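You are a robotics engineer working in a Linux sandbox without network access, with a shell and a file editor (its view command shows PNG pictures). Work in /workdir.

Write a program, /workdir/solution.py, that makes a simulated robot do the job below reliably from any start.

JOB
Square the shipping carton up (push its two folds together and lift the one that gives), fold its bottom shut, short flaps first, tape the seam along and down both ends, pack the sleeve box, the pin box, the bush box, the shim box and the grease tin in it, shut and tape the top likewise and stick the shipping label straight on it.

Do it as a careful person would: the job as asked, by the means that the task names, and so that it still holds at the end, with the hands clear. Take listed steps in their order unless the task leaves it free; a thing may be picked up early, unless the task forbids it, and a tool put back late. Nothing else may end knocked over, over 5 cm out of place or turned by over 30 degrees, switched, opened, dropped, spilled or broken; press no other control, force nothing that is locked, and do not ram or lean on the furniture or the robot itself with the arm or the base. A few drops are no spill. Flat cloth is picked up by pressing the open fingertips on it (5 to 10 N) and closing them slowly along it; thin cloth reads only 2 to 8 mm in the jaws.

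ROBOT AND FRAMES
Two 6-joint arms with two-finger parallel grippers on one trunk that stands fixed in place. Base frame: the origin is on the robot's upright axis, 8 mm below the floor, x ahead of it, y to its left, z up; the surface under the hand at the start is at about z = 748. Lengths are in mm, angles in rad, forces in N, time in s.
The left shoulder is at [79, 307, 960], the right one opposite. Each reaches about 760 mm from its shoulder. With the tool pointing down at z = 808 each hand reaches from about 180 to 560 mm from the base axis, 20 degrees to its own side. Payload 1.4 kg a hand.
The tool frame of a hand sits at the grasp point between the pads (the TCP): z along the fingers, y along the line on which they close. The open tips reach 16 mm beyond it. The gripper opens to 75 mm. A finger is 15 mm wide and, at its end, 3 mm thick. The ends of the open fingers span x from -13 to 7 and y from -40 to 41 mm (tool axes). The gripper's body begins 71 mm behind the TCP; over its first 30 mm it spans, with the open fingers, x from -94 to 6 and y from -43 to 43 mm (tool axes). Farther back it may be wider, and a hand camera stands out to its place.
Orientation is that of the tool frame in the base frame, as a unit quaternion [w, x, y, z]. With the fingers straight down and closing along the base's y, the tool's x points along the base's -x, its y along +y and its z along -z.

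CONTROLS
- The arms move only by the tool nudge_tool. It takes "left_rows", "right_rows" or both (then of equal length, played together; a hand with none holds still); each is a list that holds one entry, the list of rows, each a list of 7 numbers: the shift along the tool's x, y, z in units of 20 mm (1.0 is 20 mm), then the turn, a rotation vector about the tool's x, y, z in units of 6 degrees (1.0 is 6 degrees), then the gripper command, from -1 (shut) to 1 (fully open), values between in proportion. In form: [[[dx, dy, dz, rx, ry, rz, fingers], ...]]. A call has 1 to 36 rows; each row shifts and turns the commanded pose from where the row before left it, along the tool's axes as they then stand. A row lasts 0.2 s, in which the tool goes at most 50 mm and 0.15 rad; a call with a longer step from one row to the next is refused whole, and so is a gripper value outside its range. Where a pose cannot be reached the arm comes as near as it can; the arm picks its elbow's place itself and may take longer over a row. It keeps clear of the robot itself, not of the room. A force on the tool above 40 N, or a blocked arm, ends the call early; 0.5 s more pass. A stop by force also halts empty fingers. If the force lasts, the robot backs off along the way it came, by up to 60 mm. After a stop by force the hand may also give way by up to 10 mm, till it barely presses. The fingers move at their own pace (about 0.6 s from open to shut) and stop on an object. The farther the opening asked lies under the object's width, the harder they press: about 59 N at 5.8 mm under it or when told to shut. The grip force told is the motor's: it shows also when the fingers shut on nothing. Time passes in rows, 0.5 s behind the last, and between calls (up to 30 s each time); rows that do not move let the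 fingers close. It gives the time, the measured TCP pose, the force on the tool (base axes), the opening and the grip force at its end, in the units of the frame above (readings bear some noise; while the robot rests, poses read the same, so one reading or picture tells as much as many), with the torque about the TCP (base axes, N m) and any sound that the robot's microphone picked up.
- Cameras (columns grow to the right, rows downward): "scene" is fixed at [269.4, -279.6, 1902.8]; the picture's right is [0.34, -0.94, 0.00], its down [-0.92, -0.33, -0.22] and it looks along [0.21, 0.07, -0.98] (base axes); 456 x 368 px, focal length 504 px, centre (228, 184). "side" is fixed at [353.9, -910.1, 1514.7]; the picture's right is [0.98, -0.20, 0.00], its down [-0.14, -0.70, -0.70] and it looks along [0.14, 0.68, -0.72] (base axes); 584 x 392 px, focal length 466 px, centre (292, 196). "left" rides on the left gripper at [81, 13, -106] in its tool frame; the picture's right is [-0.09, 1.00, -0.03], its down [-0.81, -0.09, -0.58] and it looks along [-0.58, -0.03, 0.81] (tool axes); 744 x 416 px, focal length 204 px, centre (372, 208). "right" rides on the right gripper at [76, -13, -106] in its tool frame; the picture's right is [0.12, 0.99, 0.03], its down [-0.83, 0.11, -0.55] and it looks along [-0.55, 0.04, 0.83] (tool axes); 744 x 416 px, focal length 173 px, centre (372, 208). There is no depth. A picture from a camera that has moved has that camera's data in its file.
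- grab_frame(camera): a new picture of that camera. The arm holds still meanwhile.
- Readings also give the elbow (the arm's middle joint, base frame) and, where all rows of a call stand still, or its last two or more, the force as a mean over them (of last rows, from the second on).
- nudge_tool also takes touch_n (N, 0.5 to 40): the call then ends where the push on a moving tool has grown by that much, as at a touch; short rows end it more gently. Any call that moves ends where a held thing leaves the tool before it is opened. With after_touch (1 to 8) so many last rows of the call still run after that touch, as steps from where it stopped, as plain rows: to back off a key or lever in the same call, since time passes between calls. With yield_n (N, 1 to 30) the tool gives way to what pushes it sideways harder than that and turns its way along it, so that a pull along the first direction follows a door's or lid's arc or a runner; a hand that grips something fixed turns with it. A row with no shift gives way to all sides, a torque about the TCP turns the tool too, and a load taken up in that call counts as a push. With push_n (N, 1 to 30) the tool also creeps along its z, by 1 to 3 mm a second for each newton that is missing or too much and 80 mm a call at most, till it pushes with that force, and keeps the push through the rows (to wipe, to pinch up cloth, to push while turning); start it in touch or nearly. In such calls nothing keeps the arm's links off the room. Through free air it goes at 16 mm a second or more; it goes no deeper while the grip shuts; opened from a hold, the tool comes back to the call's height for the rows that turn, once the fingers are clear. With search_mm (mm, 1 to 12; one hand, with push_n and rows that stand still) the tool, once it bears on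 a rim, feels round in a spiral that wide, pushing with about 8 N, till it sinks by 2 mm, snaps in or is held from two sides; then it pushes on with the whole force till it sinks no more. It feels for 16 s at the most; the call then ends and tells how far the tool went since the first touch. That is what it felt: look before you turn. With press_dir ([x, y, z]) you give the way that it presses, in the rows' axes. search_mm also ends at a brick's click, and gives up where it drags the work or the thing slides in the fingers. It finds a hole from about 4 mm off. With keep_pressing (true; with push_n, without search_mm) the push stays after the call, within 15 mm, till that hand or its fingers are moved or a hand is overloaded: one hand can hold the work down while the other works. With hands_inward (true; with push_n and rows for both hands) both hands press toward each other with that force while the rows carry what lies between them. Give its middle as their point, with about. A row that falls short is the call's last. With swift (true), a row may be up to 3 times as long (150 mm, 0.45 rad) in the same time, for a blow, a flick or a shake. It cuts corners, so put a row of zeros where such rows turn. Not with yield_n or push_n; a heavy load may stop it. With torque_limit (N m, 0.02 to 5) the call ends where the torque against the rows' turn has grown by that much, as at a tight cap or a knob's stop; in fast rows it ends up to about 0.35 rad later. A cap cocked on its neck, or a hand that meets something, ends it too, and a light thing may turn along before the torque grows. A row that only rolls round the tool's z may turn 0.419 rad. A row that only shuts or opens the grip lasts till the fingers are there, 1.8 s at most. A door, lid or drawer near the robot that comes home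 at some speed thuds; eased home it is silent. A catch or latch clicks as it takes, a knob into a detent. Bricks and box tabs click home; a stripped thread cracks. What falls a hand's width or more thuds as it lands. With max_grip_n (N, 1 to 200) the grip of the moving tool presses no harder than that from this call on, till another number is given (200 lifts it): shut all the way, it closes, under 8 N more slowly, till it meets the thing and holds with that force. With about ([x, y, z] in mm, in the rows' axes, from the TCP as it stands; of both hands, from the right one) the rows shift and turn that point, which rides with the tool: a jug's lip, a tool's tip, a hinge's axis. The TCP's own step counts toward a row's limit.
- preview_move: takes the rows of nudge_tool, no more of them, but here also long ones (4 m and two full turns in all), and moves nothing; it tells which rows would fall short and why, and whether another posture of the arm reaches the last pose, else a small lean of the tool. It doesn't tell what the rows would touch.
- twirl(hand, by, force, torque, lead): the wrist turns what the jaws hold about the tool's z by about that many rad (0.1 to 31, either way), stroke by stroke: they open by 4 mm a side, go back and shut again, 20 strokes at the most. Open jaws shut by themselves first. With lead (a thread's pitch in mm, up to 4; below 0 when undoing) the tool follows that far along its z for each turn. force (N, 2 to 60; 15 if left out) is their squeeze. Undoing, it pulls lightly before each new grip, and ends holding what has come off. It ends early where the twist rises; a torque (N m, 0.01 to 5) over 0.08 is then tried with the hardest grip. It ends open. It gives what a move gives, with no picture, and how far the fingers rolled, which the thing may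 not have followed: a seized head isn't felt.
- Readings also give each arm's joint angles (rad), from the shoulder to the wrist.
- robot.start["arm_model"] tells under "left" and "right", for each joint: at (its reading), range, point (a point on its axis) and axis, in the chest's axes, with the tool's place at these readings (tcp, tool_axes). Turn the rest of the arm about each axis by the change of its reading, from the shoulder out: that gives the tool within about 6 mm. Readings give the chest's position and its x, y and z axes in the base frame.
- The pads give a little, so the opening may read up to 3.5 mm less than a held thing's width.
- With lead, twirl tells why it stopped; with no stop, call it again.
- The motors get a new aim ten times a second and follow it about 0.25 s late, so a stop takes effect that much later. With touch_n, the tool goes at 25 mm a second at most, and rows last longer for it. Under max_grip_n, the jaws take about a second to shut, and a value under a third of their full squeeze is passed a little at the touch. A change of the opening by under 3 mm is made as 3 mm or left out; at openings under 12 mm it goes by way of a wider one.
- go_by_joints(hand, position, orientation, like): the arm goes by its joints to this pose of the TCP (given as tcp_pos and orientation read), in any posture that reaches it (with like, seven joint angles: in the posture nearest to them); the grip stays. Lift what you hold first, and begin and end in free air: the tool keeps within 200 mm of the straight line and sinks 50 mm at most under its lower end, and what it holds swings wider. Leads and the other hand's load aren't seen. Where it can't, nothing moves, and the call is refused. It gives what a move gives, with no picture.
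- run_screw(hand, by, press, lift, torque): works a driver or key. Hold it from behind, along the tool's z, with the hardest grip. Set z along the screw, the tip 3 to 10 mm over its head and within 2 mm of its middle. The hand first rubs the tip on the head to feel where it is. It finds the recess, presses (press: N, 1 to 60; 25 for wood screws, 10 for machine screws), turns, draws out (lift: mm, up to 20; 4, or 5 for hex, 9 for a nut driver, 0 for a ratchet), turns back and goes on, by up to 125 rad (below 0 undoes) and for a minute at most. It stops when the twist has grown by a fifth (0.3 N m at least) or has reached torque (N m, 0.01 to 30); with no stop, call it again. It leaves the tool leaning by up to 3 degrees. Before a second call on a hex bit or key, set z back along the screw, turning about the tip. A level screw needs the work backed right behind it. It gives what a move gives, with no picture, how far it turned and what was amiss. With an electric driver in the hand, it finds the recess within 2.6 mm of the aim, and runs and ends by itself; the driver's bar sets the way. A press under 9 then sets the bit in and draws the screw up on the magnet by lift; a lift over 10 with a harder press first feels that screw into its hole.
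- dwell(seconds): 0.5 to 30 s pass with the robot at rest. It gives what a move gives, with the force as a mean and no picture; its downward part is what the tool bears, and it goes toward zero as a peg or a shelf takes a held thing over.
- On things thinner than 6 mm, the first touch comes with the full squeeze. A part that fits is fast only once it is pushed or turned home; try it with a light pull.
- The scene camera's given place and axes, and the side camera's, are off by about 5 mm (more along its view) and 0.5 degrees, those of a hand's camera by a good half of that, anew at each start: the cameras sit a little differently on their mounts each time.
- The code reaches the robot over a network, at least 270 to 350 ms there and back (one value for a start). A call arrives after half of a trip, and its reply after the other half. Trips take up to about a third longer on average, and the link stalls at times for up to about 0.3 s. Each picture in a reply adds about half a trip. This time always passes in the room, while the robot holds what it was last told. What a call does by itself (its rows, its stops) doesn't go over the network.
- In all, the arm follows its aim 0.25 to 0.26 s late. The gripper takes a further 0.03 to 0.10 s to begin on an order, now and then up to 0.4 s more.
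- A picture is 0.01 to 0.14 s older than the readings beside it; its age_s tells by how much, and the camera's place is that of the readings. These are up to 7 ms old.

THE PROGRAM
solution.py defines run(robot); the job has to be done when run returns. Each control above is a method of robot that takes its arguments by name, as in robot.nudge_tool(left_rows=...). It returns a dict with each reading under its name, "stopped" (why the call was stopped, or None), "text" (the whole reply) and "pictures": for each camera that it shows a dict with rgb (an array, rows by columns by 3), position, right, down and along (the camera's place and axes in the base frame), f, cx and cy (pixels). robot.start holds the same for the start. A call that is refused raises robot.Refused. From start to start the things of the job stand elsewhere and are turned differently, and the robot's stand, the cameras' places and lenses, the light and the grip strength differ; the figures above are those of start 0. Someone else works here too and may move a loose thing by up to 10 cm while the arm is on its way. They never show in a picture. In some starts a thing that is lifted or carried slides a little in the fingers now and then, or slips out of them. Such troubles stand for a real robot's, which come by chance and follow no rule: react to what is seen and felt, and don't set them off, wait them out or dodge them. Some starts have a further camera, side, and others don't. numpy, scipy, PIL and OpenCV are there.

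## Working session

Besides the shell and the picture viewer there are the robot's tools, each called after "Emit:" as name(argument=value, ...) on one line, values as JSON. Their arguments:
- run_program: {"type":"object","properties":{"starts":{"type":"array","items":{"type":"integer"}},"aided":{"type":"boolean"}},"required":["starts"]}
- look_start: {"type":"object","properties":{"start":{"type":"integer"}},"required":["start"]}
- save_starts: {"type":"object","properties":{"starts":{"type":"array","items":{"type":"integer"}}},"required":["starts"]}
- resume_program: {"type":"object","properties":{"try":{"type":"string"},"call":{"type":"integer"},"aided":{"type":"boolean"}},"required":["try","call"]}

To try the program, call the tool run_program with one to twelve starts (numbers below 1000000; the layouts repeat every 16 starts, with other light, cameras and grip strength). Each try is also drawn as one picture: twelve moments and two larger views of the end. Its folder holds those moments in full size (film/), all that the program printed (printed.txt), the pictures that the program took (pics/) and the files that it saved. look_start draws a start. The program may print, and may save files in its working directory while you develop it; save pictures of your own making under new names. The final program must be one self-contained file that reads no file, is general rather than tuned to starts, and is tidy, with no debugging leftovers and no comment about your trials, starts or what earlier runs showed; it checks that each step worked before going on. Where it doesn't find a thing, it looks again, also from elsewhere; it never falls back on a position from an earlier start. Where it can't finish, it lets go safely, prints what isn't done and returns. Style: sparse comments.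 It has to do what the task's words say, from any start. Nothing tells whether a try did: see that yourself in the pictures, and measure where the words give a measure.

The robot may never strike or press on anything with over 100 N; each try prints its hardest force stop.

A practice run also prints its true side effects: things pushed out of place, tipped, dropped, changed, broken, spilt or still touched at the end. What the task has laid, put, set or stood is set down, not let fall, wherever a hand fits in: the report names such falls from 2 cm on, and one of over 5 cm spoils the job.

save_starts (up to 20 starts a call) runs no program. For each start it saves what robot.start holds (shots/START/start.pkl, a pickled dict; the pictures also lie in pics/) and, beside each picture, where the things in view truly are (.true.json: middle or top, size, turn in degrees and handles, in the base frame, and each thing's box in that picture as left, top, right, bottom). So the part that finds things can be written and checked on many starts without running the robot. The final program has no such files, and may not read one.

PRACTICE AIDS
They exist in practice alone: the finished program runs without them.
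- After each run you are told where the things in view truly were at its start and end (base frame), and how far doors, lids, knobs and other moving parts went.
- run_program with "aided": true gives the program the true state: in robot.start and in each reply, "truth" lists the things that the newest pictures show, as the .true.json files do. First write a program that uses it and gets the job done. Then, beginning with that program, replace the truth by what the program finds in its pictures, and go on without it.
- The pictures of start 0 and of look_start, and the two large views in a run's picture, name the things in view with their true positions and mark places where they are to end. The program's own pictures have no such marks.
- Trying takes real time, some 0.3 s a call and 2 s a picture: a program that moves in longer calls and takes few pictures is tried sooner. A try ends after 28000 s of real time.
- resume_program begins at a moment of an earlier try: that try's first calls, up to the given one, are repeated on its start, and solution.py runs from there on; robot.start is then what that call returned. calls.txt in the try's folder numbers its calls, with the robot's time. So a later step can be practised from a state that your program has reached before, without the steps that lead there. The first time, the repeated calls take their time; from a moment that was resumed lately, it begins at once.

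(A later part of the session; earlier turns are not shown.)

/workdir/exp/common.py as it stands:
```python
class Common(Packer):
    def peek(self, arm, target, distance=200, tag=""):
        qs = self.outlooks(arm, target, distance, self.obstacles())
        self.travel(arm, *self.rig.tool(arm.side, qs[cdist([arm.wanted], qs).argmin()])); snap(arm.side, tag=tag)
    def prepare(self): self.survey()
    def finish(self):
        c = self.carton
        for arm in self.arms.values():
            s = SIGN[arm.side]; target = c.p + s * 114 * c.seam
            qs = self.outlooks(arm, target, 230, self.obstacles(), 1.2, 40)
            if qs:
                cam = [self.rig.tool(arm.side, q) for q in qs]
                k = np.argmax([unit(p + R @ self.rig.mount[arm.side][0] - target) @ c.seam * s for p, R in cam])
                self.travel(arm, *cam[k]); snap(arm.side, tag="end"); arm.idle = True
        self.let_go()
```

```bash
cd /workdir && cat src/things.py; cat tools/common.py | head -70; cat tools/tr.py
```

```text
CARD, LENGTH, WIDTH, FLAP, INSET = 3.7, 220.0, 150.0, 76.4, 3.0
HALF_HEIGHT = (48.1, 44.1, 48.1, 44.1)
CARTON_RIM = BROWN, ROOM


def panels(opening, flaps=np.zeros((2, 4))):
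    """Walls and flaps, seen from the front wall's outer middle: x along it, y to the top, z to the back wall."""
    side = WIDTH * vec(math.cos(opening), 0, math.sin(opening))
    a, b = vec(-LENGTH / 2, 0, CARD), vec(LENGTH / 2, 0, CARD)
    creases = [a, b, b + side, a + side, a]
    bodies = []
    for k, half in enumerate(HALF_HEIGHT):
        run = creases[k + 1] - creases[k]
        along = unit(run)
        out = vec(along[2], 0, -along[0])
        bodies.append(block(creases[k] - half * EY, run, 2 * half * EY, CARD * out))
        for end, angles in zip((-EY, EY), flaps):
            c, s = math.cos(angles[k]), math.sin(angles[k])
            face = s * end + c * out
            bodies.append(block(creases[k] + INSET * along + half * end + CARD / 2 * (out - face),
                                run - 2 * INSET * along, FLAP * (c * end - s * out), CARD * face))
    return np.array(bodies)


def flat_carton(x):
    return vec(x[0], x[1], 0) + panels(2 * DEG) @ turn(x[2] * EZ).T


def on_flap(hinge, angle, radius, off):
    (_, middle, out), c, s = hinge, math.cos(angle * DEG), math.sin(angle * DEG)
    return middle + radius * (c * EZ - s * out) + (CARD / 2 + off) * (s * EZ + c * out)


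class Carton:
    """Its middle and axes (as in panels), its opening and its flaps: bottom, top by front, right, back, left."""

    def __init__(self, p, R, opening=2):
        self.p, self.R, self.opening, self.flaps = p, R, opening * DEG, np.zeros((2, 4))

    def bodies(self, opening=None, flaps=None):
        own = panels(self.opening if opening is None else opening, self.flaps if flaps is None else flaps)
        return self.p + (own - own[::3].mean((0, 1))) @ self.R.T

    def solid(self):
        bodies = self.bodies()
        return np.insert(np.linspace(bodies[:, :4:2], bodies[:, 4::2], 7).reshape(-1, 3), 3, 4, axis=1)

    def origin(self):
        return self.bodies()[0].mean(0) - CARD / 2 * self.R[:, 2]

    @property
    def lying(self):
        return abs(self.R[2, 1]) < 0.5

    @property
    def upper(self):
        return int(self.R[2, 1] > 0)

    @property
    def seam(self):
        """The long direction, to the right."""
        return self.R[:, 0] * np.sign(-self.R[1, 0])

    @property
    def ahead(self):
        return cross(EZ, self.seam)

    def placed(self, x, y, heading, table, tip=0):
        """The same carton, tipped away (degrees) and set down elsewhere."""
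        other = copy.copy(self)
        other.R = turn(self.turn_to(heading) * EZ) @ turn(-tip * DEG * self.seam) @ self.R
        other.p = vec(x, y, table + self.p[2] - other.bodies()[..., 2].min())
        return other

    def opened(self, degrees):
        other = copy.copy(self)
        other.opening = degrees * DEG
        other.p = self.p + self.origin() - other.origin()
        return other

    def turn_to(self, heading):
        return wrap(heading * DEG - math.atan2(self.ahead[1], self.ahead[0]))

    def hinge(self, toward):
        """The number of the upper flap that faces this way, its crease's point nearest the middle, and its normal."""
        walls = self.bodies()[::3]
        k = int(np.argmax((walls[:, 1] - walls[:, 0]) @ toward))
        out = unit(walls[k, 1] - walls[k, 0])
        return k, self.p + (walls[k].mean(0) - self.p) @ out * out + HALF_HEIGHT[k] * EZ, out

    def cover(self, views, places, yaw=0.0):
        """From 1 where the views show card wherever the carton would be, with its middle at these places, to -1."""
        points = 0.92 * (self.solid()[:, :3] - self.p) @ turn(yaw * EZ).T
        found = evidence(views, places[..., None, :] + points, *CARTON_RIM, 2)
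        return found.sum(-1) / (np.abs(found).sum(-1) + 10)

    def seek(self, views, reach=160):
        grid, yaws = level_grid(self.p, reach, 10), np.arange(-36, 37, 6) * DEG
        scores = np.array([self.cover(views, grid, yaw) for yaw in yaws])
        best = np.unravel_index(scores.argmax(), scores.shape)
        self.p, self.R = grid[best[1:]], turn(yaws[best[0]] * EZ) @ self.R

    def track(self, views, opening=0.05, flaps=0.0):
        def shape(x):
            bodies = (self.bodies(x[3], x[4:].reshape(2, 4)) - self.p) @ turn(x[2] * EZ).T
            return bodies + (x[0], x[1], -bodies[..., 2].min())

        guess = np.r_[self.p[:2], 0, self.opening, self.flaps.ravel()]
        spread = np.r_[15, 15, 0.15, opening, np.ravel(flaps + 0 * self.flaps)] + 1e-3
        x, seen = fit(views, shape, guess, spread, CARTON_RIM, (20, 14, 9, 6, 4, 2.5, 2.5))
        self.p = shape(x)[::3].mean((0, 1)) + views[0].rig.table * EZ
        self.R, self.opening, self.flaps = turn(x[2] * EZ) @ self.R, x[3], x[4:].reshape(2, 4)
        return seen


def cuboid(x, y, z):
    low, high = np.transpose([x, y, z])
    return low + CORNERS * (high - low)


def cylinder(x, y, radius, z):
    angles = np.arange(20) * math.pi / 10
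    return np.array([(x + radius * math.cos(a), y + radius * math.sin(a), end) for a in angles for end in z])


class Thing:
    """A rigid thing on the table. Its shape is what the arms keep off, its looks are what the cameras find."""

    grip, cell, ground, scale, guesses, astray, awkward_holds = 200, 5, TABLE | BROWN, 1.0, 1, False, None

    def bodies(self):
        return self.p + self.scale * np.array(self.shape) @ self.R.T

    def solid(self):
        return placed(self.balls, self.p, self.R)

    def moved(self, p, R):
        other = copy.copy(self)
        other.p, other.R = p, R
        return other

    def held(self, hold, opening, up=0):
        return self.p + self.R @ hold[0] + up * EZ, self.R @ hold[1], opening

    def field(self, views, points):
        return evidence(views, points, self.colour, self.ground, 2)

    def seat(self, view, p, R, hold):
        """How the thing sits between the fingers of the tool at this pose."""
        def slid(x):
            axes = hold[1] @ turn(x[2] * EY)
            return hold[0] + axes @ (x[0], 0, x[1]), axes

        def shape(x):
            point, axes = slid(x)
            return [p - view.rig.table * EZ + (self.scale * body - point) @ axes @ R.T for body in self.looks]

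        x, seen = fit([view], shape, (0, 0, 0), (6, 6, self.play), (self.colour, self.ground | ROOM | PALE),
                      (25, 18, 12, 7, 4, 3))
        note("  seat", x / (1, 1, DEG), round(seen, 2))
        return slid(x) if seen > 0.25 and (np.abs(x) > (3, 4, 2.5 * DEG)).any() else hold

    def top(self):
        low, high = self.looks[0].min(0), self.looks[0].max(0)
        return self.p + self.scale / 2 * (low + high + level_grid(EZ, 0.7, 0.14) * (high - low)) @ self.R.T

    def seek(self, views, centre, reach, allowed, yaws):
        """Takes the likeliest place within reach of a point, and tells how well it matches."""
        table = views[0].rig.table
        grid = level_grid(vec(*centre[:2], table + self.level), reach, self.cell)
        score, x, y, yaw = match(self.field(views, grid), grid, [self.scale * body for body in self.looks],
                                 yaws * DEG, allowed(grid))
        self.p, self.R = vec(x, y, table), turn(yaw * EZ)
        return score

    def track(self, views, growth=0.0):
        """Refines the place by the outline, and tells which share of that is seen."""
        def shape(x):
            return [vec(x[0], x[1], 0) + x[3] * body @ (turn(x[2] * EZ) @ self.R).T for body in self.looks]

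        x, seen = fit(views, shape, (*self.p[:2], 0, self.scale), (8, 8, 0.13, growth + 1e-4),
                      (self.colour, self.ground), (14, 10, 7, 5, 3.5, 2.5))
        self.p, self.R = vec(x[0], x[1], views[0].rig.table), turn(x[2] * EZ) @ self.R
        self.scale = np.clip(x[3], 0.91, 1.09)
        return seen - 2 * abs(x[3] - self.scale)


class Bench(Thing):
    """The table, with the wall to its left."""

    name, colour, ground, level, cell, yaws = "table", TABLE, ROOM | DARK | PALE, 0, 15, range(-20, 21, 2)
    looks = [cuboid((-350, 350), (-700, 700), (-25, 0))]
    shape = looks + [cuboid((-1000, 350), (900, 1000), (0, 900))]

    def inland(self, points):
        return ((350, 700) - np.abs((points - self.p) @ self.R)[..., :2]).min(-1)


class Leaflet(Thing):
    name, colour, ground, level, cell, yaws = "leaflet", PALE, ROOM, 8, 10, range(-130, -49, 4)
    looks = [block(vec(-213, 0, 0), 426 * EX, vec(0, 152, 264), vec(0, 2.6, -1.5))]
    shape = looks + [cuboid((-213, 213), (25, 400), (0, 40))]


class Label(Thing):
    """The label on its feeder; it stands out toward -y."""

    name, colour, ground, level, cell, yaws = "label", PALE, ROOM | BROWN | DARK, 75, 4, range(-150, -29, 6)
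    looks = [cuboid((-38, 38), (-57, 57), (75, 75.5))]
    shape = [cuboid((-60, 60), (-33, 85), (0, 75)), cuboid((-38, 38), (-57, -30), (73, 77))]

    def field(self, views, points):
        return (super().field(views, points) + evidence(views, points - 65 * EZ, DARK, TABLE | BROWN | PALE, 0.5)) / 2


ROLLER, HANDLE = vec(141.5, -50.5, 29), vec(-50, -17.5, 24)


class Gun(Thing):
    name, colour, level, yaws, guesses, weight = "tape gun", RED | ORANGE | YELLOW, 29, range(-180, 180, 6), 6, 4.1
    width, wide, play, holds = 22, 60, 6 * DEG, ((20, -180, -32), (42, 180, 32))
    looks = [cuboid((-153, -27), (-28, -7), (10, 48)), cylinder(35, 7, 55, (4, 54)),
             block(vec(76, 43, 5), vec(66, -76, 0), vec(0.4, 0.3, 0), 48 * EZ)]
    shape = ([cuboid((-153, -18), (-29, -6), (0, 48)), cuboid((80, 154), (-62, -17), (0, 55))]
             + [vec(35, 7, 0) + cuboid((-55, 55), (-23, 23), (0, 57)) @ turn(a * DEG * EZ).T for a in (0, 45, 90, 135)])
    balls = np.vstack([np.linspace((-140, -17, 29, 22), (-30, -17, 29, 22), 5),
                       [(*point, 18)
                        for point in cylinder(35, 7, 38, (19, 40)).reshape(10, 4, 3)[:, :2].reshape(-1, 3)],
                       [(x, y, z, 10) for x, y in ((141.5, -50.5), (122, -34), (100, -25)) for z in (12, 29, 46)]])

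    def track(self, views, *doubts):
        seen = super().track(views, *doubts)
        handle = self.p + np.linspace((-145, -17.5, 29), (-60, -17.5, 29), 12) @ self.R.T
        return seen * (1 + evidence(views, handle, RED | ORANGE, YELLOW | self.ground).mean()) / 2

    @staticmethod
    def hold(tilt, heading, lean=0):
        return HANDLE, hand(EX, 20, lean, 180) if heading > 0 else hand(EX, tilt, lean)


class Item(Thing):
    grip, level, cell, play, holds = 15, 15, 3, DEG, ((-20, -180, -14), (48, 180, 14))
    awkward_holds = (-25, -180, -22), (58, 180, 22)

    def __init__(self, name, size, hue, weight):
        self.name, self.usual_size, self.hue, self.weight = name, vec(*size), hue, weight
        self.round = size[0] == size[1]
        self.colour, (self.yaws, self.guesses) = hue | PALE, ([0], 1) if self.round else (range(0, 180, 9), 4)
        self.shape = [(CORNERS - (0.5, 0.5, 0)) * size]
        self.looks = [cylinder(0, 0, size[0] / 2, (0, size[2]))] if self.round else self.shape

    @property
    def size(self):
        return self.scale * self.usual_size

    @property
    def width(self):
        return self.size[1]

    @property
    def wide(self):
        return min(75, self.width + 22)

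    @property
    def balls(self):
        radius = self.size[2] / 2
        grid = [np.linspace(-1, 1, 2 + int(length / 30)) * (length / 2 - 0.7 * radius) for length in self.size[:2]]
        return np.array([(x, y, radius, radius) for x in grid[0] for y in grid[1]])

    def field(self, views, points):
        body = evidence(views, points, self.colour, YELLOW | ORANGE | RED | BLUE | self.ground, 1.5)
        weight = np.maximum(body + 0.3, 0.01)
        tinted = cv2.blur(weight * evidence(views, points, self.hue, PALE), (15, 15)) / cv2.blur(weight, (15, 15))
        usual = 0.85 if self.round or self.hue == PALE else -0.15
        return np.minimum(body, 2.2 - 3 * np.abs(tinted - usual))

    def hold(self, tilt, heading, lean=0, offset=0):
        ahead = level(heading if self.round else 180 * (heading > 0))
        R = hand(ahead, tilt, lean)
        point = (self.size[2] - 6 - abs(lean) / 5) * EZ + offset * (self.size[0] - self.size[1]) / 3.3 * ahead
        return point - R @ vec(-1, 0, 8), R


def goods():
    return [Item("shim box", (60, 44, 26), BLUE, 0.7), Item("grease tin", (50, 50, 30), RED | ORANGE, 0.7),
            Item("sleeve box", (86, 52, 28), YELLOW, 2.0), Item("pin box", (86, 44, 28), ORANGE | RED, 2.0),
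            Item("bush box", (66, 52, 32), PALE, 2.0)]
exec(open('/workdir/src/base.py').read());exec(open('/workdir/src/motion.py').read());exec(open('/workdir/src/vision.py').read());exec(open('/workdir/src/plan.py').read())
import glob,pickle,sys,json,time,os
np.set_printoptions(precision=1,suppress=True,linewidth=200)
exec('T=3.7\n'+'def frame_of'+open('/workdir/tools/fit0.py').read().split('def frame_of')[1].split('if __name__')[0])
note=print
class Bot: pass
def start(i):
    b=Bot();b.last=pickle.load(open(f'/workdir/shots/{i}/start.pkl','rb'));b.joints=lambda s:np.delete(vec(*b.last[s+'_joint angles']),2)
    b.truth=list({t['name']:t for f in glob.glob(f'/workdir/shots/{i}/pics/*.true.json') for t in json.load(open(f))['things']}.values())
    return b
def overlay(views,bodies,out='/workdir/v/m.png',cols=2,sc=1):
    ims=[]
    for v in views:
        o=cv2.resize(np.clip(v.rgb[:,:,::-1],0,255).astype(np.uint8),None,fx=sc,fy=sc)
        m=outline(v,bodies)
        for x in v.project(between(np.vstack(bodies),m)): cv2.circle(o,tuple(np.round((x+.5)*sc-.5).astype(int)),1,(255,0,0),-1)
        ims.append(o)
    h=max(i.shape[0] for i in ims);w=max(i.shape[1] for i in ims)
    ims=[np.pad(i,((0,h-i.shape[0]),(0,w-i.shape[1]),(0,0))) for i in ims]
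    while len(ims)%cols: ims.append(np.zeros_like(ims[0]))
    cv2.imwrite(out,np.vstack([np.hstack(ims[i:i+cols]) for i in range(0,len(ims),cols)]))
import re
for _f in ('things','sight','handle','job'):
    if os.path.exists(f'/workdir/src/{_f}.py'): exec(open(f'/workdir/src/{_f}.py').read())
def rundir(run):
    run=str(run)
    return sorted(glob.glob('/workdir/runs/*'),key=lambda s:int(os.path.basename(s).split('_')[0]))[-1] if run=='last' else glob.glob('/workdir/runs/%03d_*%s'%(int(run.split(':')[0]),'start'+run.split(':')[1] if ':' in run else ''))[0]
def load(run,pat='.'):
    out=[];gaps=[]
    if os.path.exists(rundir(run)+'/trace.pkl'):
        h=open(rundir(run)+'/trace.pkl','rb')
        while True:
            try: gaps.append(pickle.load(h)[:2])
            except EOFError: break
    for f in sorted(glob.glob(rundir(run)+'/d/*.pkl')):
        if not re.search(pat,os.path.basename(f)): continue
        r=pickle.load(open(f,'rb'));rig=object.__new__(Rig);vars(rig).update(r['rig']);rig.tints=dict(getattr(rig,'tints',dict.fromkeys(Rig.PART,(0.01-0.06j,0.2-0.34j,-0.24-0.23j))))
        cam=next(iter(r['pictures']));v=View(rig,cam,r['pictures'][cam],([0]+[a[cam][3] for n,a in gaps if n<=int(os.path.basename(f)[:4]) and cam in a])[-1]);v.truth={t['name']:t for t in r['truth']};v.rig=rig;v.file=os.path.basename(f)[:-4];out.append(v)
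    return out
def tile(ims,cols,out='/workdir/v/m.png',gamma=0.7):
    ims=[(255*(np.clip(i[:,:,::-1],0,255)/255)**gamma).astype(np.uint8) for i in ims]
    h=max(i.shape[0] for i in ims);w=max(i.shape[1] for i in ims)
    ims=[np.pad(i,((0,h-i.shape[0]),(0,w-i.shape[1]),(0,0))) for i in ims]
    while len(ims)%cols: ims.append(np.zeros_like(ims[0]))
    cv2.imwrite(out,np.vstack([np.hstack(ims[i:i+cols]) for i in range(0,len(ims),cols)]))
def ortho(v,o,R,x0,x1,y0,y1,sc,grid=20):
    X,Y=np.meshgrid(np.arange(x0,x1,1/sc),np.arange(y1,y0,-1/sc))
    im=v.sample(v.project(o+X[...,None]*R[:,0]+Y[...,None]*R[:,1])).astype(np.uint8)
    for x in range(-400,400,grid):
        for y in range(-400,400,grid): cv2.circle(im,(int((x-x0)*sc),int((y1-y)*sc)),2 if x%100==0 and y%100==0 else 1,(255,255,255) if x%100==0 or y==0 else (0,0,255),-1)
    return im
def unpack(o, memo):
    if isinstance(o, dict) and "__cls__" in o:
        if id(o) not in memo:
            memo[id(o)] = x = object.__new__(globals().get(o["__cls__"],Bot))
            vars(x).update({k: unpack(v, memo) for k, v in o.items() if k != "__cls__"})
        return memo[id(o)]
    if isinstance(o, dict): return {k: unpack(v, memo) for k, v in o.items()}
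    if isinstance(o, (list, tuple)): return type(o)(unpack(v, memo) for v in o)
    return o
def state(run,mark):
    n,truth,d=pickle.load(open(f'{rundir(run)}/mark_{mark}.pkl','rb'));return n,truth,unpack(d,{})

def paint(v):
    im=np.zeros(v.rgb.shape)
    for bit,c in ((ROOM,(0,70,70)),(DARK,(60,0,60)),(TABLE,(0,150,0)),(BROWN,(130,80,30)),(PALE,(255,255,255)),(YELLOW,(255,255,0)),(ORANGE,(255,130,0)),(RED,(255,0,0)),(BLUE,(0,0,255))): im[v.colours&bit>0]=c
    im[v.colours&(ORANGE|RED)==ORANGE|RED]=(255,0,255);im[v.colours&(ORANGE|YELLOW)==ORANGE|YELLOW]=(0,255,255)
    return im
def true_flat(T):
    t = T["shipping carton inside"];u = turn(t["yaw"] * DEG * EZ) @ EX
#!/usr/bin/env python3
"""tr.py RUN:START FROM TO [names...] : per call tool lag, push, gap and truths"""
exec(open('/workdir/tools/common.py').read())
r,st=sys.argv[1].split(':');d=f'/workdir/runs/{int(r):03d}_start{st}'
J=state(sys.argv[1],sorted(glob.glob(d+'/mark_*'),key=os.path.getmtime)[-1].split('mark_')[1][:-4])[2]
f=open(d+'/trace.pkl','rb');I=lambda v:str(np.round(v).astype(int).tolist()).replace(' ','')
while True:
    try: n,arms,tr=pickle.load(f)
    except EOFError: break
    if not int(sys.argv[2])<=n<=int(sys.argv[3]): continue
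    o=[]
    for s,(q,w,push,gap) in arms.items():
        if '-'+s[0] in sys.argv: continue
        p=J.rig.tool(s,q)[0];o.append(f"{s[0]}{I(p)} lag{I(p-J.rig.tool(s,w)[0])}"+(f" F{I(push)}" if push.any() else '')+f" g{gap:.1f}")
    for nm in sys.argv[4:]:
        t=[v for k,v in tr.items() if k.endswith(nm)]
        if t: t=t[0];o.append(f"{nm}:{I(t.get('centre',t.get('top')))} {t.get('now',t.get('yaw')):.0f}/{t.get('tilt','')}")
    print(n,*o)
```

```bash
cd /workdir && python3 tools/tr.py 102:97 244 254 "tape gun" -r | cut -c1-220; grep -B3 -h 'STOP.*held thing left' runs/09[0-9]_*/log.txt runs/10*/log.txt runs/08[6-9]*/log.txt | grep -E 'STOP|take the|move the|tape the' | cut -c1-75 | tail -50
```

```text
244 l[419,-186,988] lag[-3,-2,-3] g69.7 tape gun:[400,-558,765] 20/0
245 l[422,-185,992] lag[0,-2,1] g69.7 tape gun:[400,-558,765] 20/0
246 l[421,-184,989] lag[0,-1,-2] g69.7 tape gun:[400,-558,765] 20/0
247 l[421,-184,988] lag[0,-1,-2] g69.7 tape gun:[400,-558,765] 20/0
248 l[416,-179,920] lag[-6,4,-9] F[0,0,-16] g49.7 tape gun:[399,-558,765] 20/0
249 l[424,-185,932] lag[2,-2,3] F[0,0,-16] g49.7
250 l[429,-192,941] lag[5,-6,9] g49.7
251 l[429,-192,942] lag[5,-7,10] g49.7
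252 l[429,-192,942] lag[6,-7,10] g49.7
253 l[429,-192,942] lag[6,-7,10] g49.7
254 l[429,-192,942] lag[6,-7,10] g49.7
STOP 679 stopped in row 7 (right hand): the held thing left the tool; the c
STOP 461 stopped in row 4 (right hand): the held thing left the tool; the c
STOP 618 stopped in row 7 (left hand): the held thing left the tool; the co
tape the seam [ 64.3   0.4  46.3  18.7  45.4 -38.6  65.5 -40. ] 0.92 
STOP 244 stopped in row 5 (right hand): the held thing left the tool; the c
STOP 442 stopped in row 4 (right hand): the held thing left the tool; the c
STOP 487 stopped in row 5 (left hand): the held thing left the tool; the co
take the bush box [0.] 0.92 
STOP 613 stopped in row 4 (right hand): the held thing left the tool; the c
take the grease tin [-121.2] 0.96 
STOP 553 stopped in row 4 (right hand): the held thing left the tool; the c
STOP 455 stopped in row 14 (right hand): the held thing left the tool; the 
STOP 474 stopped in row 4 (right hand): the held thing left the tool; the c
STOP 440 stopped in row 6 (left hand): the held thing left the tool; the co
STOP 516 stopped in row 1 (left hand): the held thing left the tool; the co
tape the seam [ 62.5   9.7  48.2  44.7  45.5 -35.   53.7 -37.8] 0.97 
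STOP 615 stopped in row 4 (right hand): the held thing left the tool; the c
tape the seam [ 51.5  -1.6  40.6  50.   50.  -37.5  64.5 -40. ] 0.94 
STOP 655 stopped in row 7 (right hand): the held thing left the tool; the c
tape the seam [ 36.2  13.7  48.2  50.   42.2 -34.3  62.7 -40. ] 0.91 
STOP 249 stopped in row 36 (right hand): the held thing left the tool; the 
STOP 96 stopped in row 7 (left hand): the held thing left the tool; the com
tape the seam [ 15.   20.   62.   50.   47.2 -59.2  68.   40. ] 0.9 
STOP 291 stopped in row 5 (right hand): the held thing left the tool; the c
```

```bash
cd /workdir && python3 tools/tr.py 102:97 236 252 "tape gun" -l | cut -c1-220; python3 tools/tr.py 102:97 268 272 "tape gun" -l | cut -c1-220; sed -n '236,252p' runs/102_start97/calls.txt | cut -c1-120; grep -n "def tape" -A95 src/job.py | cut -d- -f2- | head -150
```

```text
236 r[335,-596,783] lag[-4,-1,-3] g59.4 tape gun:[398,-555,764] 18/0
237 r[336,-596,786] lag[-2,-1,-1] g59.4 tape gun:[398,-555,764] 18/0
238 r[338,-594,786] lag[-1,1,0] g59.4 tape gun:[398,-555,764] 18/0
239 r[338,-594,762] lag[-1,1,-1] g59.4 tape gun:[398,-555,764] 18/0
240 r[338,-595,762] lag[0,0,-1] g21.8 tape gun:[397,-554,764] 19/0
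241 r[349,-596,803] lag[10,-1,15] g21.6 tape gun:[400,-558,765] 20/0
242 r[350,-596,803] lag[11,-1,15] g21.3 tape gun:[400,-558,765] 20/0
243 r[350,-596,803] lag[11,-1,15] g21.3 tape gun:[400,-558,765] 20/0
244 r[350,-596,803] lag[11,-1,15] g21.3 tape gun:[400,-558,765] 20/0
245 r[350,-596,803] lag[11,-1,15] g21.3 tape gun:[400,-558,765] 20/0
246 r[350,-596,803] lag[11,-1,15] g21.3 tape gun:[400,-558,765] 20/0
247 r[350,-596,803] lag[11,-1,15] g21.3 tape gun:[400,-558,765] 20/0
248 r[350,-596,803] lag[11,-1,15] g21.3 tape gun:[399,-558,765] 20/0
249 r[584,-358,1075] lag[5,2,24] g0.0
250 r[584,-359,1075] lag[5,1,24] g0.0
251 r[584,-358,1075] lag[0,0,0] g0.0
252 r[584,-358,1075] lag[0,0,0] g0.0
270 r[289,-127,1040] lag[-2,-2,0] g0.0
236 558.6 s nudge_tool
237 559.9 s nudge_tool
238 561.0 s nudge_tool
239 562.6 s nudge_tool
240 564.9 s nudge_tool
241 566.7 s nudge_tool
242 573.6 s nudge_tool
243 579.4 s nudge_tool
244 580.7 s nudge_tool
245 581.9 s nudge_tool
246 583.4 s nudge_tool
247 584.6 s nudge_tool
248 588.5 s nudge_tool
249 597.0 s nudge_tool
250 598.1 s go_by_joints
251 599.1 s go_by_joints
252 600.1 s nudge_tool
493:    def tape(self):
        """Rolls the gun up the right end, along the seam and down the left end; the left hand holds the carton."""
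        carton, left, right = self.carton, self.left, self.right
        pull, far, top = -carton.seam, carton.ahead, carton.p + 50 * EZ
        flaps = carton.flaps.copy()
        flaps[carton.upper] = 90 * DEG
        blocks = carton.bodies(flaps=flaps)
        around = [*blocks, *self.obstacles(carton)]
        right.edge = roller_edge(right.hold)
        error, low = np.zeros(3), -41 if carton.upper else -51

        def roller(along, up, lean, push=NO_PUSH):
            return *roller_at(top + error + along * pull + up * EZ, pull, lean, right.hold), push

        def straddle(up, along, heading, tilt, opening=50):
            return tip_at(top + along * pull + up * EZ, hand(turn(heading * DEG * EZ) @ -pull, tilt), opening,
                          TIP + 5 * EX)

        def steady(up, along, across, heading, tilt, roll):
            R = hand(turn(heading * DEG * EZ) @ -pull, tilt, 0, roll)
            return tip_at(top + along * pull + across * far + up * EZ, R, 0, TIP + 5 * EX)

        def plan(*style):
            for spot in ((128, low - 6, 55, -5 * pull), (128, 0, 55, -5 * pull), (88, 14, 52, -6 * EZ), (134, -20, 55),
                         (190, low, 25)):
                yield blocks, {"right": roller(*spot), "left": (*steady(3, *style[3:]), -22 * EZ)}
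            for spot in ((-150, low, -3), (-45, 14, 10, -6 * EZ), (-128, 0, -3, 5 * pull)):
                yield blocks, {"right": roller(*spot), "left": (*straddle(3, *style[:3]), -16 * EZ)}
            yield blocks, {"left": straddle(62, *style[:3], 70)}
            yield blocks, {"right": roller(20, 14, 28), "left": shifted(steady(25, *style[3:]), 25 * far)}

        def tell(tag):
            r = right.tip - top
            note(" ", tag, vec(r @ pull, r[2], r @ far), ang(), [l for l in self.last["text"].split("\n") if "heard" in l])

        def roll(along, up, lean, push):
            self.go(right, roller(along, up, lean, push), speed=30, spin=0.2, rest=1)
            tell((along, up))
            miss = top + along * pull + up * EZ - right.tip
            if abs(miss @ unit(push)) > 16:
                raise Missed("the roller has left the carton")
            error[:] += 0.6 * (miss - (miss @ unit(push)) * unit(push))

        style = self.arrange(plan, (15, -20, 35, -40, 30, -70, 35, -40), (65, 20, 62, 50, 50, 0, 68, 40),
                             "tape the seam")
        self.travel(left, *straddle(62, *style[:3], 70))
        self.settle(left)
        self.go(left, straddle(36, *style[:3], 70), (*straddle(0, *style[:3]), -16 * EZ), speed=25, rest=1)
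        self.travel(right, *roller(-150, low, -3)[:3], around)
        self.check_hold(right)
        self.heard, right.edge = [], roller_edge(right.hold)
        for attempt in attempts(lambda: self.heard, "the tape does not stick", 3):
            self.go(right, at(push=NO_PUSH), at(right.aim[0] - 8 * attempt * pull), roller(-134, low, -3), speed=30)
            self.settle(right)
            self.go(right, roller(-126, low, -3), at(push=(5 + attempt) * pull), speed=20, rest=2)
            tell("on")
            roll(-126, -10 + 3 * attempt, -3, (5 + attempt) * pull)
        self.go(right, roller(-126, 0, -3, 4 * pull), roller(-122, 20, 0, 2 * pull), roller(-80, 20, 5),
                speed=25, rest=1)
        self.settle(right, within=3)
        tell("over")
        self.go(right, roller(-80, 12, 5), at(push=-6 * EZ), speed=20, rest=1)
        tell("top")
        error += (right.tip - top - error - 10 * EZ) * EZ
        roll(-80, 12, 5, -6 * EZ)
        roll(-45, 12, 10, -6 * EZ)
        self.go(left, at(push=NO_PUSH), shifted(straddle(30, *style[:3]), 20 * pull))
        self.travel(left, *shifted(steady(25, *style[3:]), 25 * far), around)
        for along, lean in ((0, 22), (50, 38), (88, 52)):
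            roll(along, 12, lean, -6 * EZ)
        under_edge = min(-18, right.tip[2] - top[2] - 29)
        self.go(left, steady(15, *style[3:]), steady(0, *style[3:]), at(push=-22 * EZ), speed=40)
        for along, force in ((105, 5), (112, 4), (119, 3), (126, 2)):
            self.go(right, roller(along, 12, 55, -force * EZ), speed=20, spin=0.2, rest=1)
            tell(along)
            if right.tip[2] < top[2]:
                break
        error *= 0
        self.go(right, roller(134, under_edge, 55), speed=25, rest=1)
        self.settle(right, within=3)
        self.go(left, (*steady(0, *style[3:]), -22 * EZ), speed=40)
        tell("off")
        self.go(right, roller(126, under_edge, 55), speed=25)
        for up in (under_edge, -34, low - 6):
            roll(126, up, 55, -5 * pull)
        self.go(right, roller(135, low - 6, 45), roller(170, low, 20), roller(240, low, 10), speed=60, spin=0.3, rest=1)
        tell("cut")
        self.go(left, at(push=NO_PUSH), steady(40, *style[3:]))
        right.edge, left.idle = FINGER_EDGE, True
        if 11 * "rip" + "snap" not in "".join(self.heard) or self.heard[-1] != "snap":
            raise Missed("the tape has not run out whole")
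        carton.flaps = flaps

    @persistent
    def take_gun(self, gun):
        self.fetch(gun, lambda heading: WORK, (180, 180), self.reserved)
```

```bash
cd /workdir && grep -n "def inhand" -A12 src/dbg.py; for f in runs/09[5-9]_*/log.txt runs/10*/log.txt; do awk -v f=$(echo $f | cut -d/ -f2) '/^(take|move) the/{t=$3} /took/{if (t=="tape") print f,$0}' $f; done | cut -c1-90 | awk '{$1=$1};1' | sed 's/_start/:/; s/took//' | tail -48 | paste - -
```

```text
113:def inhand(arm):
114-    t = S.fresh.get({"tape gun": "red tape gun"}.get(arm.load.name, arm.load.name))
115-    if not t: return "?"
116-    R = arm.R @ arm.hold[1].T; p = arm.p - R @ arm.hold[0]
117-    return f"{(vec(*t['centre']) - p) @ R} tilt {t.get('tilt')}"
100:84  -0.2 [-0.5 1.5 -3.7] [-2.3 9.6 17.5] tilt 1	100:84  -0.2 [ 0.9 -1.8 2.7] [-7.3 10.5 17.4] tilt 0
100:84  -0.2 [ 0.9 -2.9 3.1] [-15.3 10.5 18.8] tilt 1	100:87  -0.2 [ 0.5 -0.1 -2. ] [-15.3 -0.2 24.7] tilt 1
100:87  -0.2 [-0.6 -0.1 -3.2] [-11. 0.7 27. ] tilt 0	100:87  -0.2 [ 2.9 -4.1 1.3] [-5.3 8.3 25.6] tilt 0
100:87  -0.2 [ 0. 1.3 -2.4] [-6.3 8.5 27. ] tilt 0	100:87  -0.2 [-0.7 -0.2 -0.9] [-3.2 9.1 29.7] tilt 0
100:87  -0.2 [-0.4 1.9 -1.6] [-6.1 8.4 24.1] tilt 1	101:83  -0.2 [ 1.1 -1.2 -2.8] [26.2 12.2 23.8] tilt 1
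101:83  -0.2 [-2.2 1.5 -4.6] [-27.4 13.3 24.1] tilt 1	101:83  -0.2 [ 0.8 -0. -2.5] [-27.3 13.5 21.6] tilt 1
101:86  -0.3 [ 2.4 -1.6 -2.9] [ 4.8 5.5 25.4] tilt 0	101:86  -0.3 [ 1.7 -1.7 1.5] [ 8.3 -6.3 23.4] tilt 1
101:86  -0.3 [0.7 1.2 2. ] [ 5.8 -6.5 29.2] tilt 0	101:86  0.0 [ 3. -0.2 4.2] [ 2.9 -7.1 25.6] tilt 1
101:90  -0.1 [-0.5 1.7 -6. ] [ 1.9 -1.5 26.4] tilt 5	101:92  -0.1 [ 2. -1.3 1.8] [ 2. -6.8 21.5] tilt 4
101:92  -0.1 [ 1.6 -0.7 4.4] [11.7 -7. 19.6] tilt 1	101:92  -0.1 [ 1. -1.2 0.3] [12.5 -6.1 17.6] tilt 0
101:92  -0.1 [-1.4 2.6 -2.8] [ 5.5 -13.9 22.1] tilt 6	101:92  -0.1 [ 2.2 3.4 -0.8] [ 4.9 -4.3 19.8] tilt 6
101:94  -0.2 [-1.4 2.2 -0.1] [-9. 4.1 23. ] tilt 9	101:94  -0.2 [ 0.2 -0.4 1.3] [-9.9 -6.2 21.2] tilt 0
101:94  -0.2 [ 3.3 -3.6 6.8] [-11.6 5.9 22. ] tilt 1	101:94  -0.2 [-0.4 1.5 -3. ] [-13.3 6.4 22.3] tilt 0
101:94  -0.2 [ 0.4 -0. 0.9] [-13. 6.7 24.7] tilt 0	101:94  -0.2 [-1.4 0.6 -3.2] [-12. 7. 25.9] tilt 1
101:94  -0.2 [-0.4 3.3 -3.9] [-13.5 5.3 23.9] tilt 1	101:94  -0.2 [ 3.4 -0.4 5.5] [-13.9 6.9 21.2] tilt 1
102:109  -0.3 [ 0.5 -0.4 -5.2] [18.7 5.2 24. ] tilt 0	102:109  -0.3 [ 1.6 0.6 -1.2] [-9.7 16.4 20.7] tilt 0
102:109  -0.3 [ 1.4 -0.3 -0. ] [-9.6 17.4 20.8] tilt 0	102:109  -0.3 [ 4. -1.3 -3.1] [-7. 17.2 21.7] tilt 0
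102:109  -0.3 [ 0.5 0.6 -2.2] [-16.6 19.6 22.1] tilt 0	102:83  -0.2 [ 5.3 0.2 -1.3] [22.4 10.2 21.8] tilt 0
102:83  -0.2 [ 0.7 0.2 -1.6] [-24.7 11.5 21.8] tilt 0	102:83  -0.2 [ 1.3 0.3 -2.3] [-23.6 11.7 25.5] tilt 0
102:90  -0.1 [-0.3 1.7 -2.4] [ 1.7 -1.2 27.5] tilt 5	102:90  -0.1 [ 1.2 -0.1 0.6] [ 2.1 0.8 22.8] tilt 3
102:90  -0.1 [-1. -0.3 1.8] [-6. 1. 25.1] tilt 0	102:90  -0.1 [-3.2 0.3 -1.3] [-8.3 0.4 24.1] tilt 1
102:94  -0.2 [-2.5 0.7 -2.4] [-6. 4.6 21.5] tilt 10	102:94  -0.2 [ 3.7 -4. 7.1] [-9.6 -7.2 20.5] tilt 1
102:94  -0.2 [ 1.1 -0.7 3.6] [-10.4 5.4 20.2] tilt 1	102:94  -0.2 [ 3.3 -2.6 5.2] [-14.4 6.3 19. ] tilt 0
102:94  -0.2 [ 0.9 1.8 -1. ] [-14.2 4.9 21.9] tilt 3	102:97  -0.4 [10.5 -1.3 15. ] [ 7.5 3.7 -17.3] tilt 0
```

```bash
cd /workdir && cat src/motion.py | sed -n '1,211p'
```

```text
TIP = vec(2, 0, 15.5)
FINGER_EDGE = TIP, EY
NO_PUSH = np.zeros(3)
MOST_STRAIN = 0.37


class Arm:
    """One arm's wanted pose, and the command that gets the soft joints there against friction and load."""

    idle, edge, load = False, FINGER_EDGE, None

    def __init__(self, side, rig, reply):
        self.side, self.rig = side, rig
        self.read(reply)
        self.opening = self.gap
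        self.unload()
        self.relax()

    @property
    def aim(self):
        return self.rig.tool(self.side, self.wanted)

    @property
    def p(self):
        return self.rig.tool(self.side, self.joints)[0]

    @property
    def R(self):
        return self.rig.tool(self.side, self.joints)[1]

    @property
    def tip(self):
        return self.p + self.R @ self.edge[0]

    def read(self, reply):
        self.joints = np.delete(vec(*reply[self.side + "_joint angles"]), 2)
        self.gap = reply[self.side + "_finger_gap"]
        self.force = vec(*reply.get(self.side + "_mean force", reply[self.side + "_ft_force"]))

    def unload(self):
        self.load, self.burden, self.carried = None, (0.0, np.zeros(3)), np.zeros((0, 4))

    def relax(self):
        self.push = np.zeros(3)
        self.wanted = self.command = self.joints
        self.lead = np.zeros(6)

    def friction(self):
        load = np.abs(gravity(self.side, self.wanted))
        return (vec(5, 4, 4, 7, 7, 9) + vec(0, 1.9, 1.7, 5, 22, 0) * load) / 1000

    def step(self, p, R, opening, push):
        q = self.rig.posture(self.side, p, R)
        band = np.maximum(self.friction(), np.abs(self.lead) - 0.3 * np.abs(q - self.wanted))
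        self.lead = np.clip(self.lead + 5 * (q - self.wanted), -band, band)
        ahead = WRIST_DELAY * (q - self.wanted)
        self.wanted, self.opening, self.push, self.idle = q, opening, push, False
        strain = self.strain(q, R, push)
        strain /= max(1, np.abs(strain).max() / MOST_STRAIN)
        return np.r_[np.clip(q + ahead + self.lead + strain, *(LIMITS + (0.02, -0.02)).T), opening]

    def strain(self, q, R, push):
        weight, centre = self.burden
        wrench = np.r_[push + weight * EZ, cross(R @ centre, weight * EZ) + cross(R @ self.edge[0], push)]
        return wrench @ jacobian(self.side, q) / 1000 * (1 / STIFFNESS + GEAR_GIVE)

    def correct(self):
        miss = self.wanted - self.joints
        lead = np.where(miss * self.lead > 0, self.lead + miss, 0.7 * np.sign(miss) * self.friction())
        lead = np.sign(miss) * np.clip(np.abs(lead), 0.7 * self.friction(), 3 * self.friction() + 0.01)
        self.lead = np.where(np.abs(miss) > vec(2, 2, 2, 4, 4, 10) / 1000, lead, self.lead)

    def row(self, order):
        (p, R), (p2, R2) = forward(self.side, self.command), forward(self.side, order)
        return [*(R.T @ (p2 - p) / 20).tolist(), *(turn_of(R.T @ R2) / (6 * DEG)).tolist(),
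                float(np.clip(order[6] / 37.5 - 1, -1, 1))]


class Body:
    def __init__(self, robot):
        self.robot, self.last, self.heard = robot, robot.start, []
        self.rig = Rig(robot.start)
        self.arms = {side: Arm(side, self.rig, robot.start) for side in SIGN}
        self.left, self.right = self.arms["left"], self.arms["right"]

    def play(self, tracks, **options):
        """Plays equally long lists of (position, rotation, opening, push); gives the reason of a stop."""
        arms = [self.arms[side] for side in tracks]
        rows = []
        for steps in zip(*tracks.values()):
            orders = [arm.step(*step) for arm, step in zip(arms, steps)]
            whole = np.array([arm.row(order) for arm, order in zip(arms, orders)])
            size = np.linalg.norm(whole[:, :6].reshape(-1, 2, 3), axis=2) / (2.35, 1.35)
            for remaining in range(1 + int(size.max()), 0, -1):
                rows.append([])
                for arm, order in zip(arms, orders):
                    part = np.r_[arm.command + (order[:6] - arm.command) / remaining, order[6]]
                    rows[-1].append(arm.row(part))
                    arm.command = part[:6]
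        for first in range(0, len(rows), 36):
            batch = zip(*rows[first:first + 36])
            self.last = self.robot.nudge_tool(**{side + "_rows": [list(own)] for side, own in zip(tracks, batch)},
                                              **options)
            self.heard += re.findall(r"\b(?:rip|snap)\b", self.last["text"])
            for arm in self.arms.values():
                arm.read(self.last)
            stop = self.last["stopped"] or "out of reach" * ("out of reach" in self.last["text"])
            if stop:
                self.anchor()
            for arm in self.arms.values():
                if arm.load and arm.gap < arm.load.width - 9:
                    raise Missed(f"the {arm.load.name} has slipped out of the fingers")
            if stop:
                return stop

    def anchor(self):
        """Makes the commands known again after a call that was cut short."""
        for arm in self.arms.values():
            arm.relax()
            p, R = forward(arm.side, arm.command)
            quaternion = np.roll(Rotation.from_matrix(R).as_quat(), 1)
            with contextlib.suppress(self.robot.Refused):
                arm.read(self.robot.go_by_joints(hand=arm.side, position=p.tolist(), orientation=quaternion.tolist(),
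                                                 like=np.insert(arm.command, 2, 0).tolist()))

    def move(self, speed=150, spin=0.6, rest=0, **request):
        """Goes straight through the waypoints given as left= and right=; see at()."""
        paths = {side: request.pop(side) for side in SIGN if side in request}
        paths = {side: [path] if isinstance(path, tuple) else path for side, path in paths.items()}
        tracks = {side: [] for side in paths}
        here = {side: (*self.arms[side].aim, self.arms[side].opening, self.arms[side].push) for side in paths}
        for k in range(max(map(len, paths.values()))):
            goal = {side: [old if new is None else new
                           for old, new in zip(here[side], at(*path[min(k, len(path) - 1)]))]
                    for side, path in paths.items()}
            twist = {side: turn_of(here[side][1].T @ goal[side][1]) for side in paths}
            seconds = max(max(np.linalg.norm(goal[s][0] - here[s][0]) / speed, np.linalg.norm(twist[s]) / spin,
                              np.linalg.norm(goal[s][3] - here[s][3]) / 20) for s in paths)
            count = max(1, math.ceil(seconds / 0.2 - 1e-6))
            for side in paths:
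                (p, R, _, push), (p2, _, opening, push2) = here[side], goal[side]
                tracks[side] += [(p + t * (p2 - p), R @ turn(t * twist[side]), opening, push + t * (push2 - push))
                                 for t in np.arange(1, count + 1) / count]
            here = goal
        return self.play({side: track + track[-1:] * rest for side, track in tracks.items()}, **request)

    def go(self, arm, *path, **options):
        return self.move(**{arm.side: list(path)}, **options)

    def both(self, path, **options):
        return self.move(**{side: [poses[side] for poses in path] for side in SIGN}, **options)

    def grip(self, arm, opening, **options):
        return self.go(arm, at(opening=opening), **options)

    def release(self, arm, opening):
        """Opens the fingers once the arm is slack, so that it does not spring."""
        for _ in range(2):
            if np.linalg.norm(arm.p - arm.aim[0]) > 7:
                self.go(arm, at(arm.p, arm.R), speed=60, rest=1)
        self.grip(arm, opening, max_grip_n=200)

    def settle(self, *arms, within=1.5, tries=4):
        for _ in range(tries):
            arms = [arm for arm in arms if np.linalg.norm(arm.p - arm.aim[0]) > within]
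            if not arms:
                break
            for arm in arms:
                arm.correct()
            self.move(rest=1, **{arm.side: at() for arm in arms})

    def swing(self, **paths):
        """Goes through free air by these waypoints, with evenly turning joints."""
        tracks = {}
        for side, path in paths.items():
            q, opening, track = self.arms[side].wanted, self.arms[side].opening, []
            for point in [path] if isinstance(path, tuple) else path:
                p, R, new, _ = at(*point)
                opening = opening if new is None else new
                change = self.rig.posture(side, p, R) - q
                twists = np.array([jacobian(side, q + t * change) @ change for t in (0, 0.5, 1)])
                count = 1 + int((np.linalg.norm(twists.reshape(3, 2, 3), axis=2) / (44, 0.13)).max())
                track += [(*self.rig.tool(side, q + t * change), opening, np.zeros(3))
                          for t in np.arange(1, count + 1) / count]
                q = q + change
            tracks[side] = track
        count = max(map(len, tracks.values())) + 2
        return self.play({side: track + track[-1:] * (count - len(track)) for side, track in tracks.items()})


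def at(p=None, R=None, opening=None, push=None):
    """A waypoint: pose, opening (mm) and the force (N) to exert there. What is left out stays as it is."""
    return p, R, opening, push


def hand(ahead, tilt=0.0, lean=0.0, roll=0.0):
    """The tool pointing down, rolled, leant to the left and then tilted toward the level direction ahead (degrees)."""
    slanted = frame(EZ, ahead) @ turn(-tilt * DEG * EY) @ turn(lean * DEG * EX)
    return slanted @ turn(math.pi * EY) @ turn(roll * DEG * EZ)


def tip_at(point, R, opening=0, tip=TIP):
    return point - R @ tip, R, opening


def shifted(pose, shift):
    return (pose[0] + shift, *pose[1:])


def level(heading):
    return vec(math.cos(heading * DEG), math.sin(heading * DEG), 0)
```

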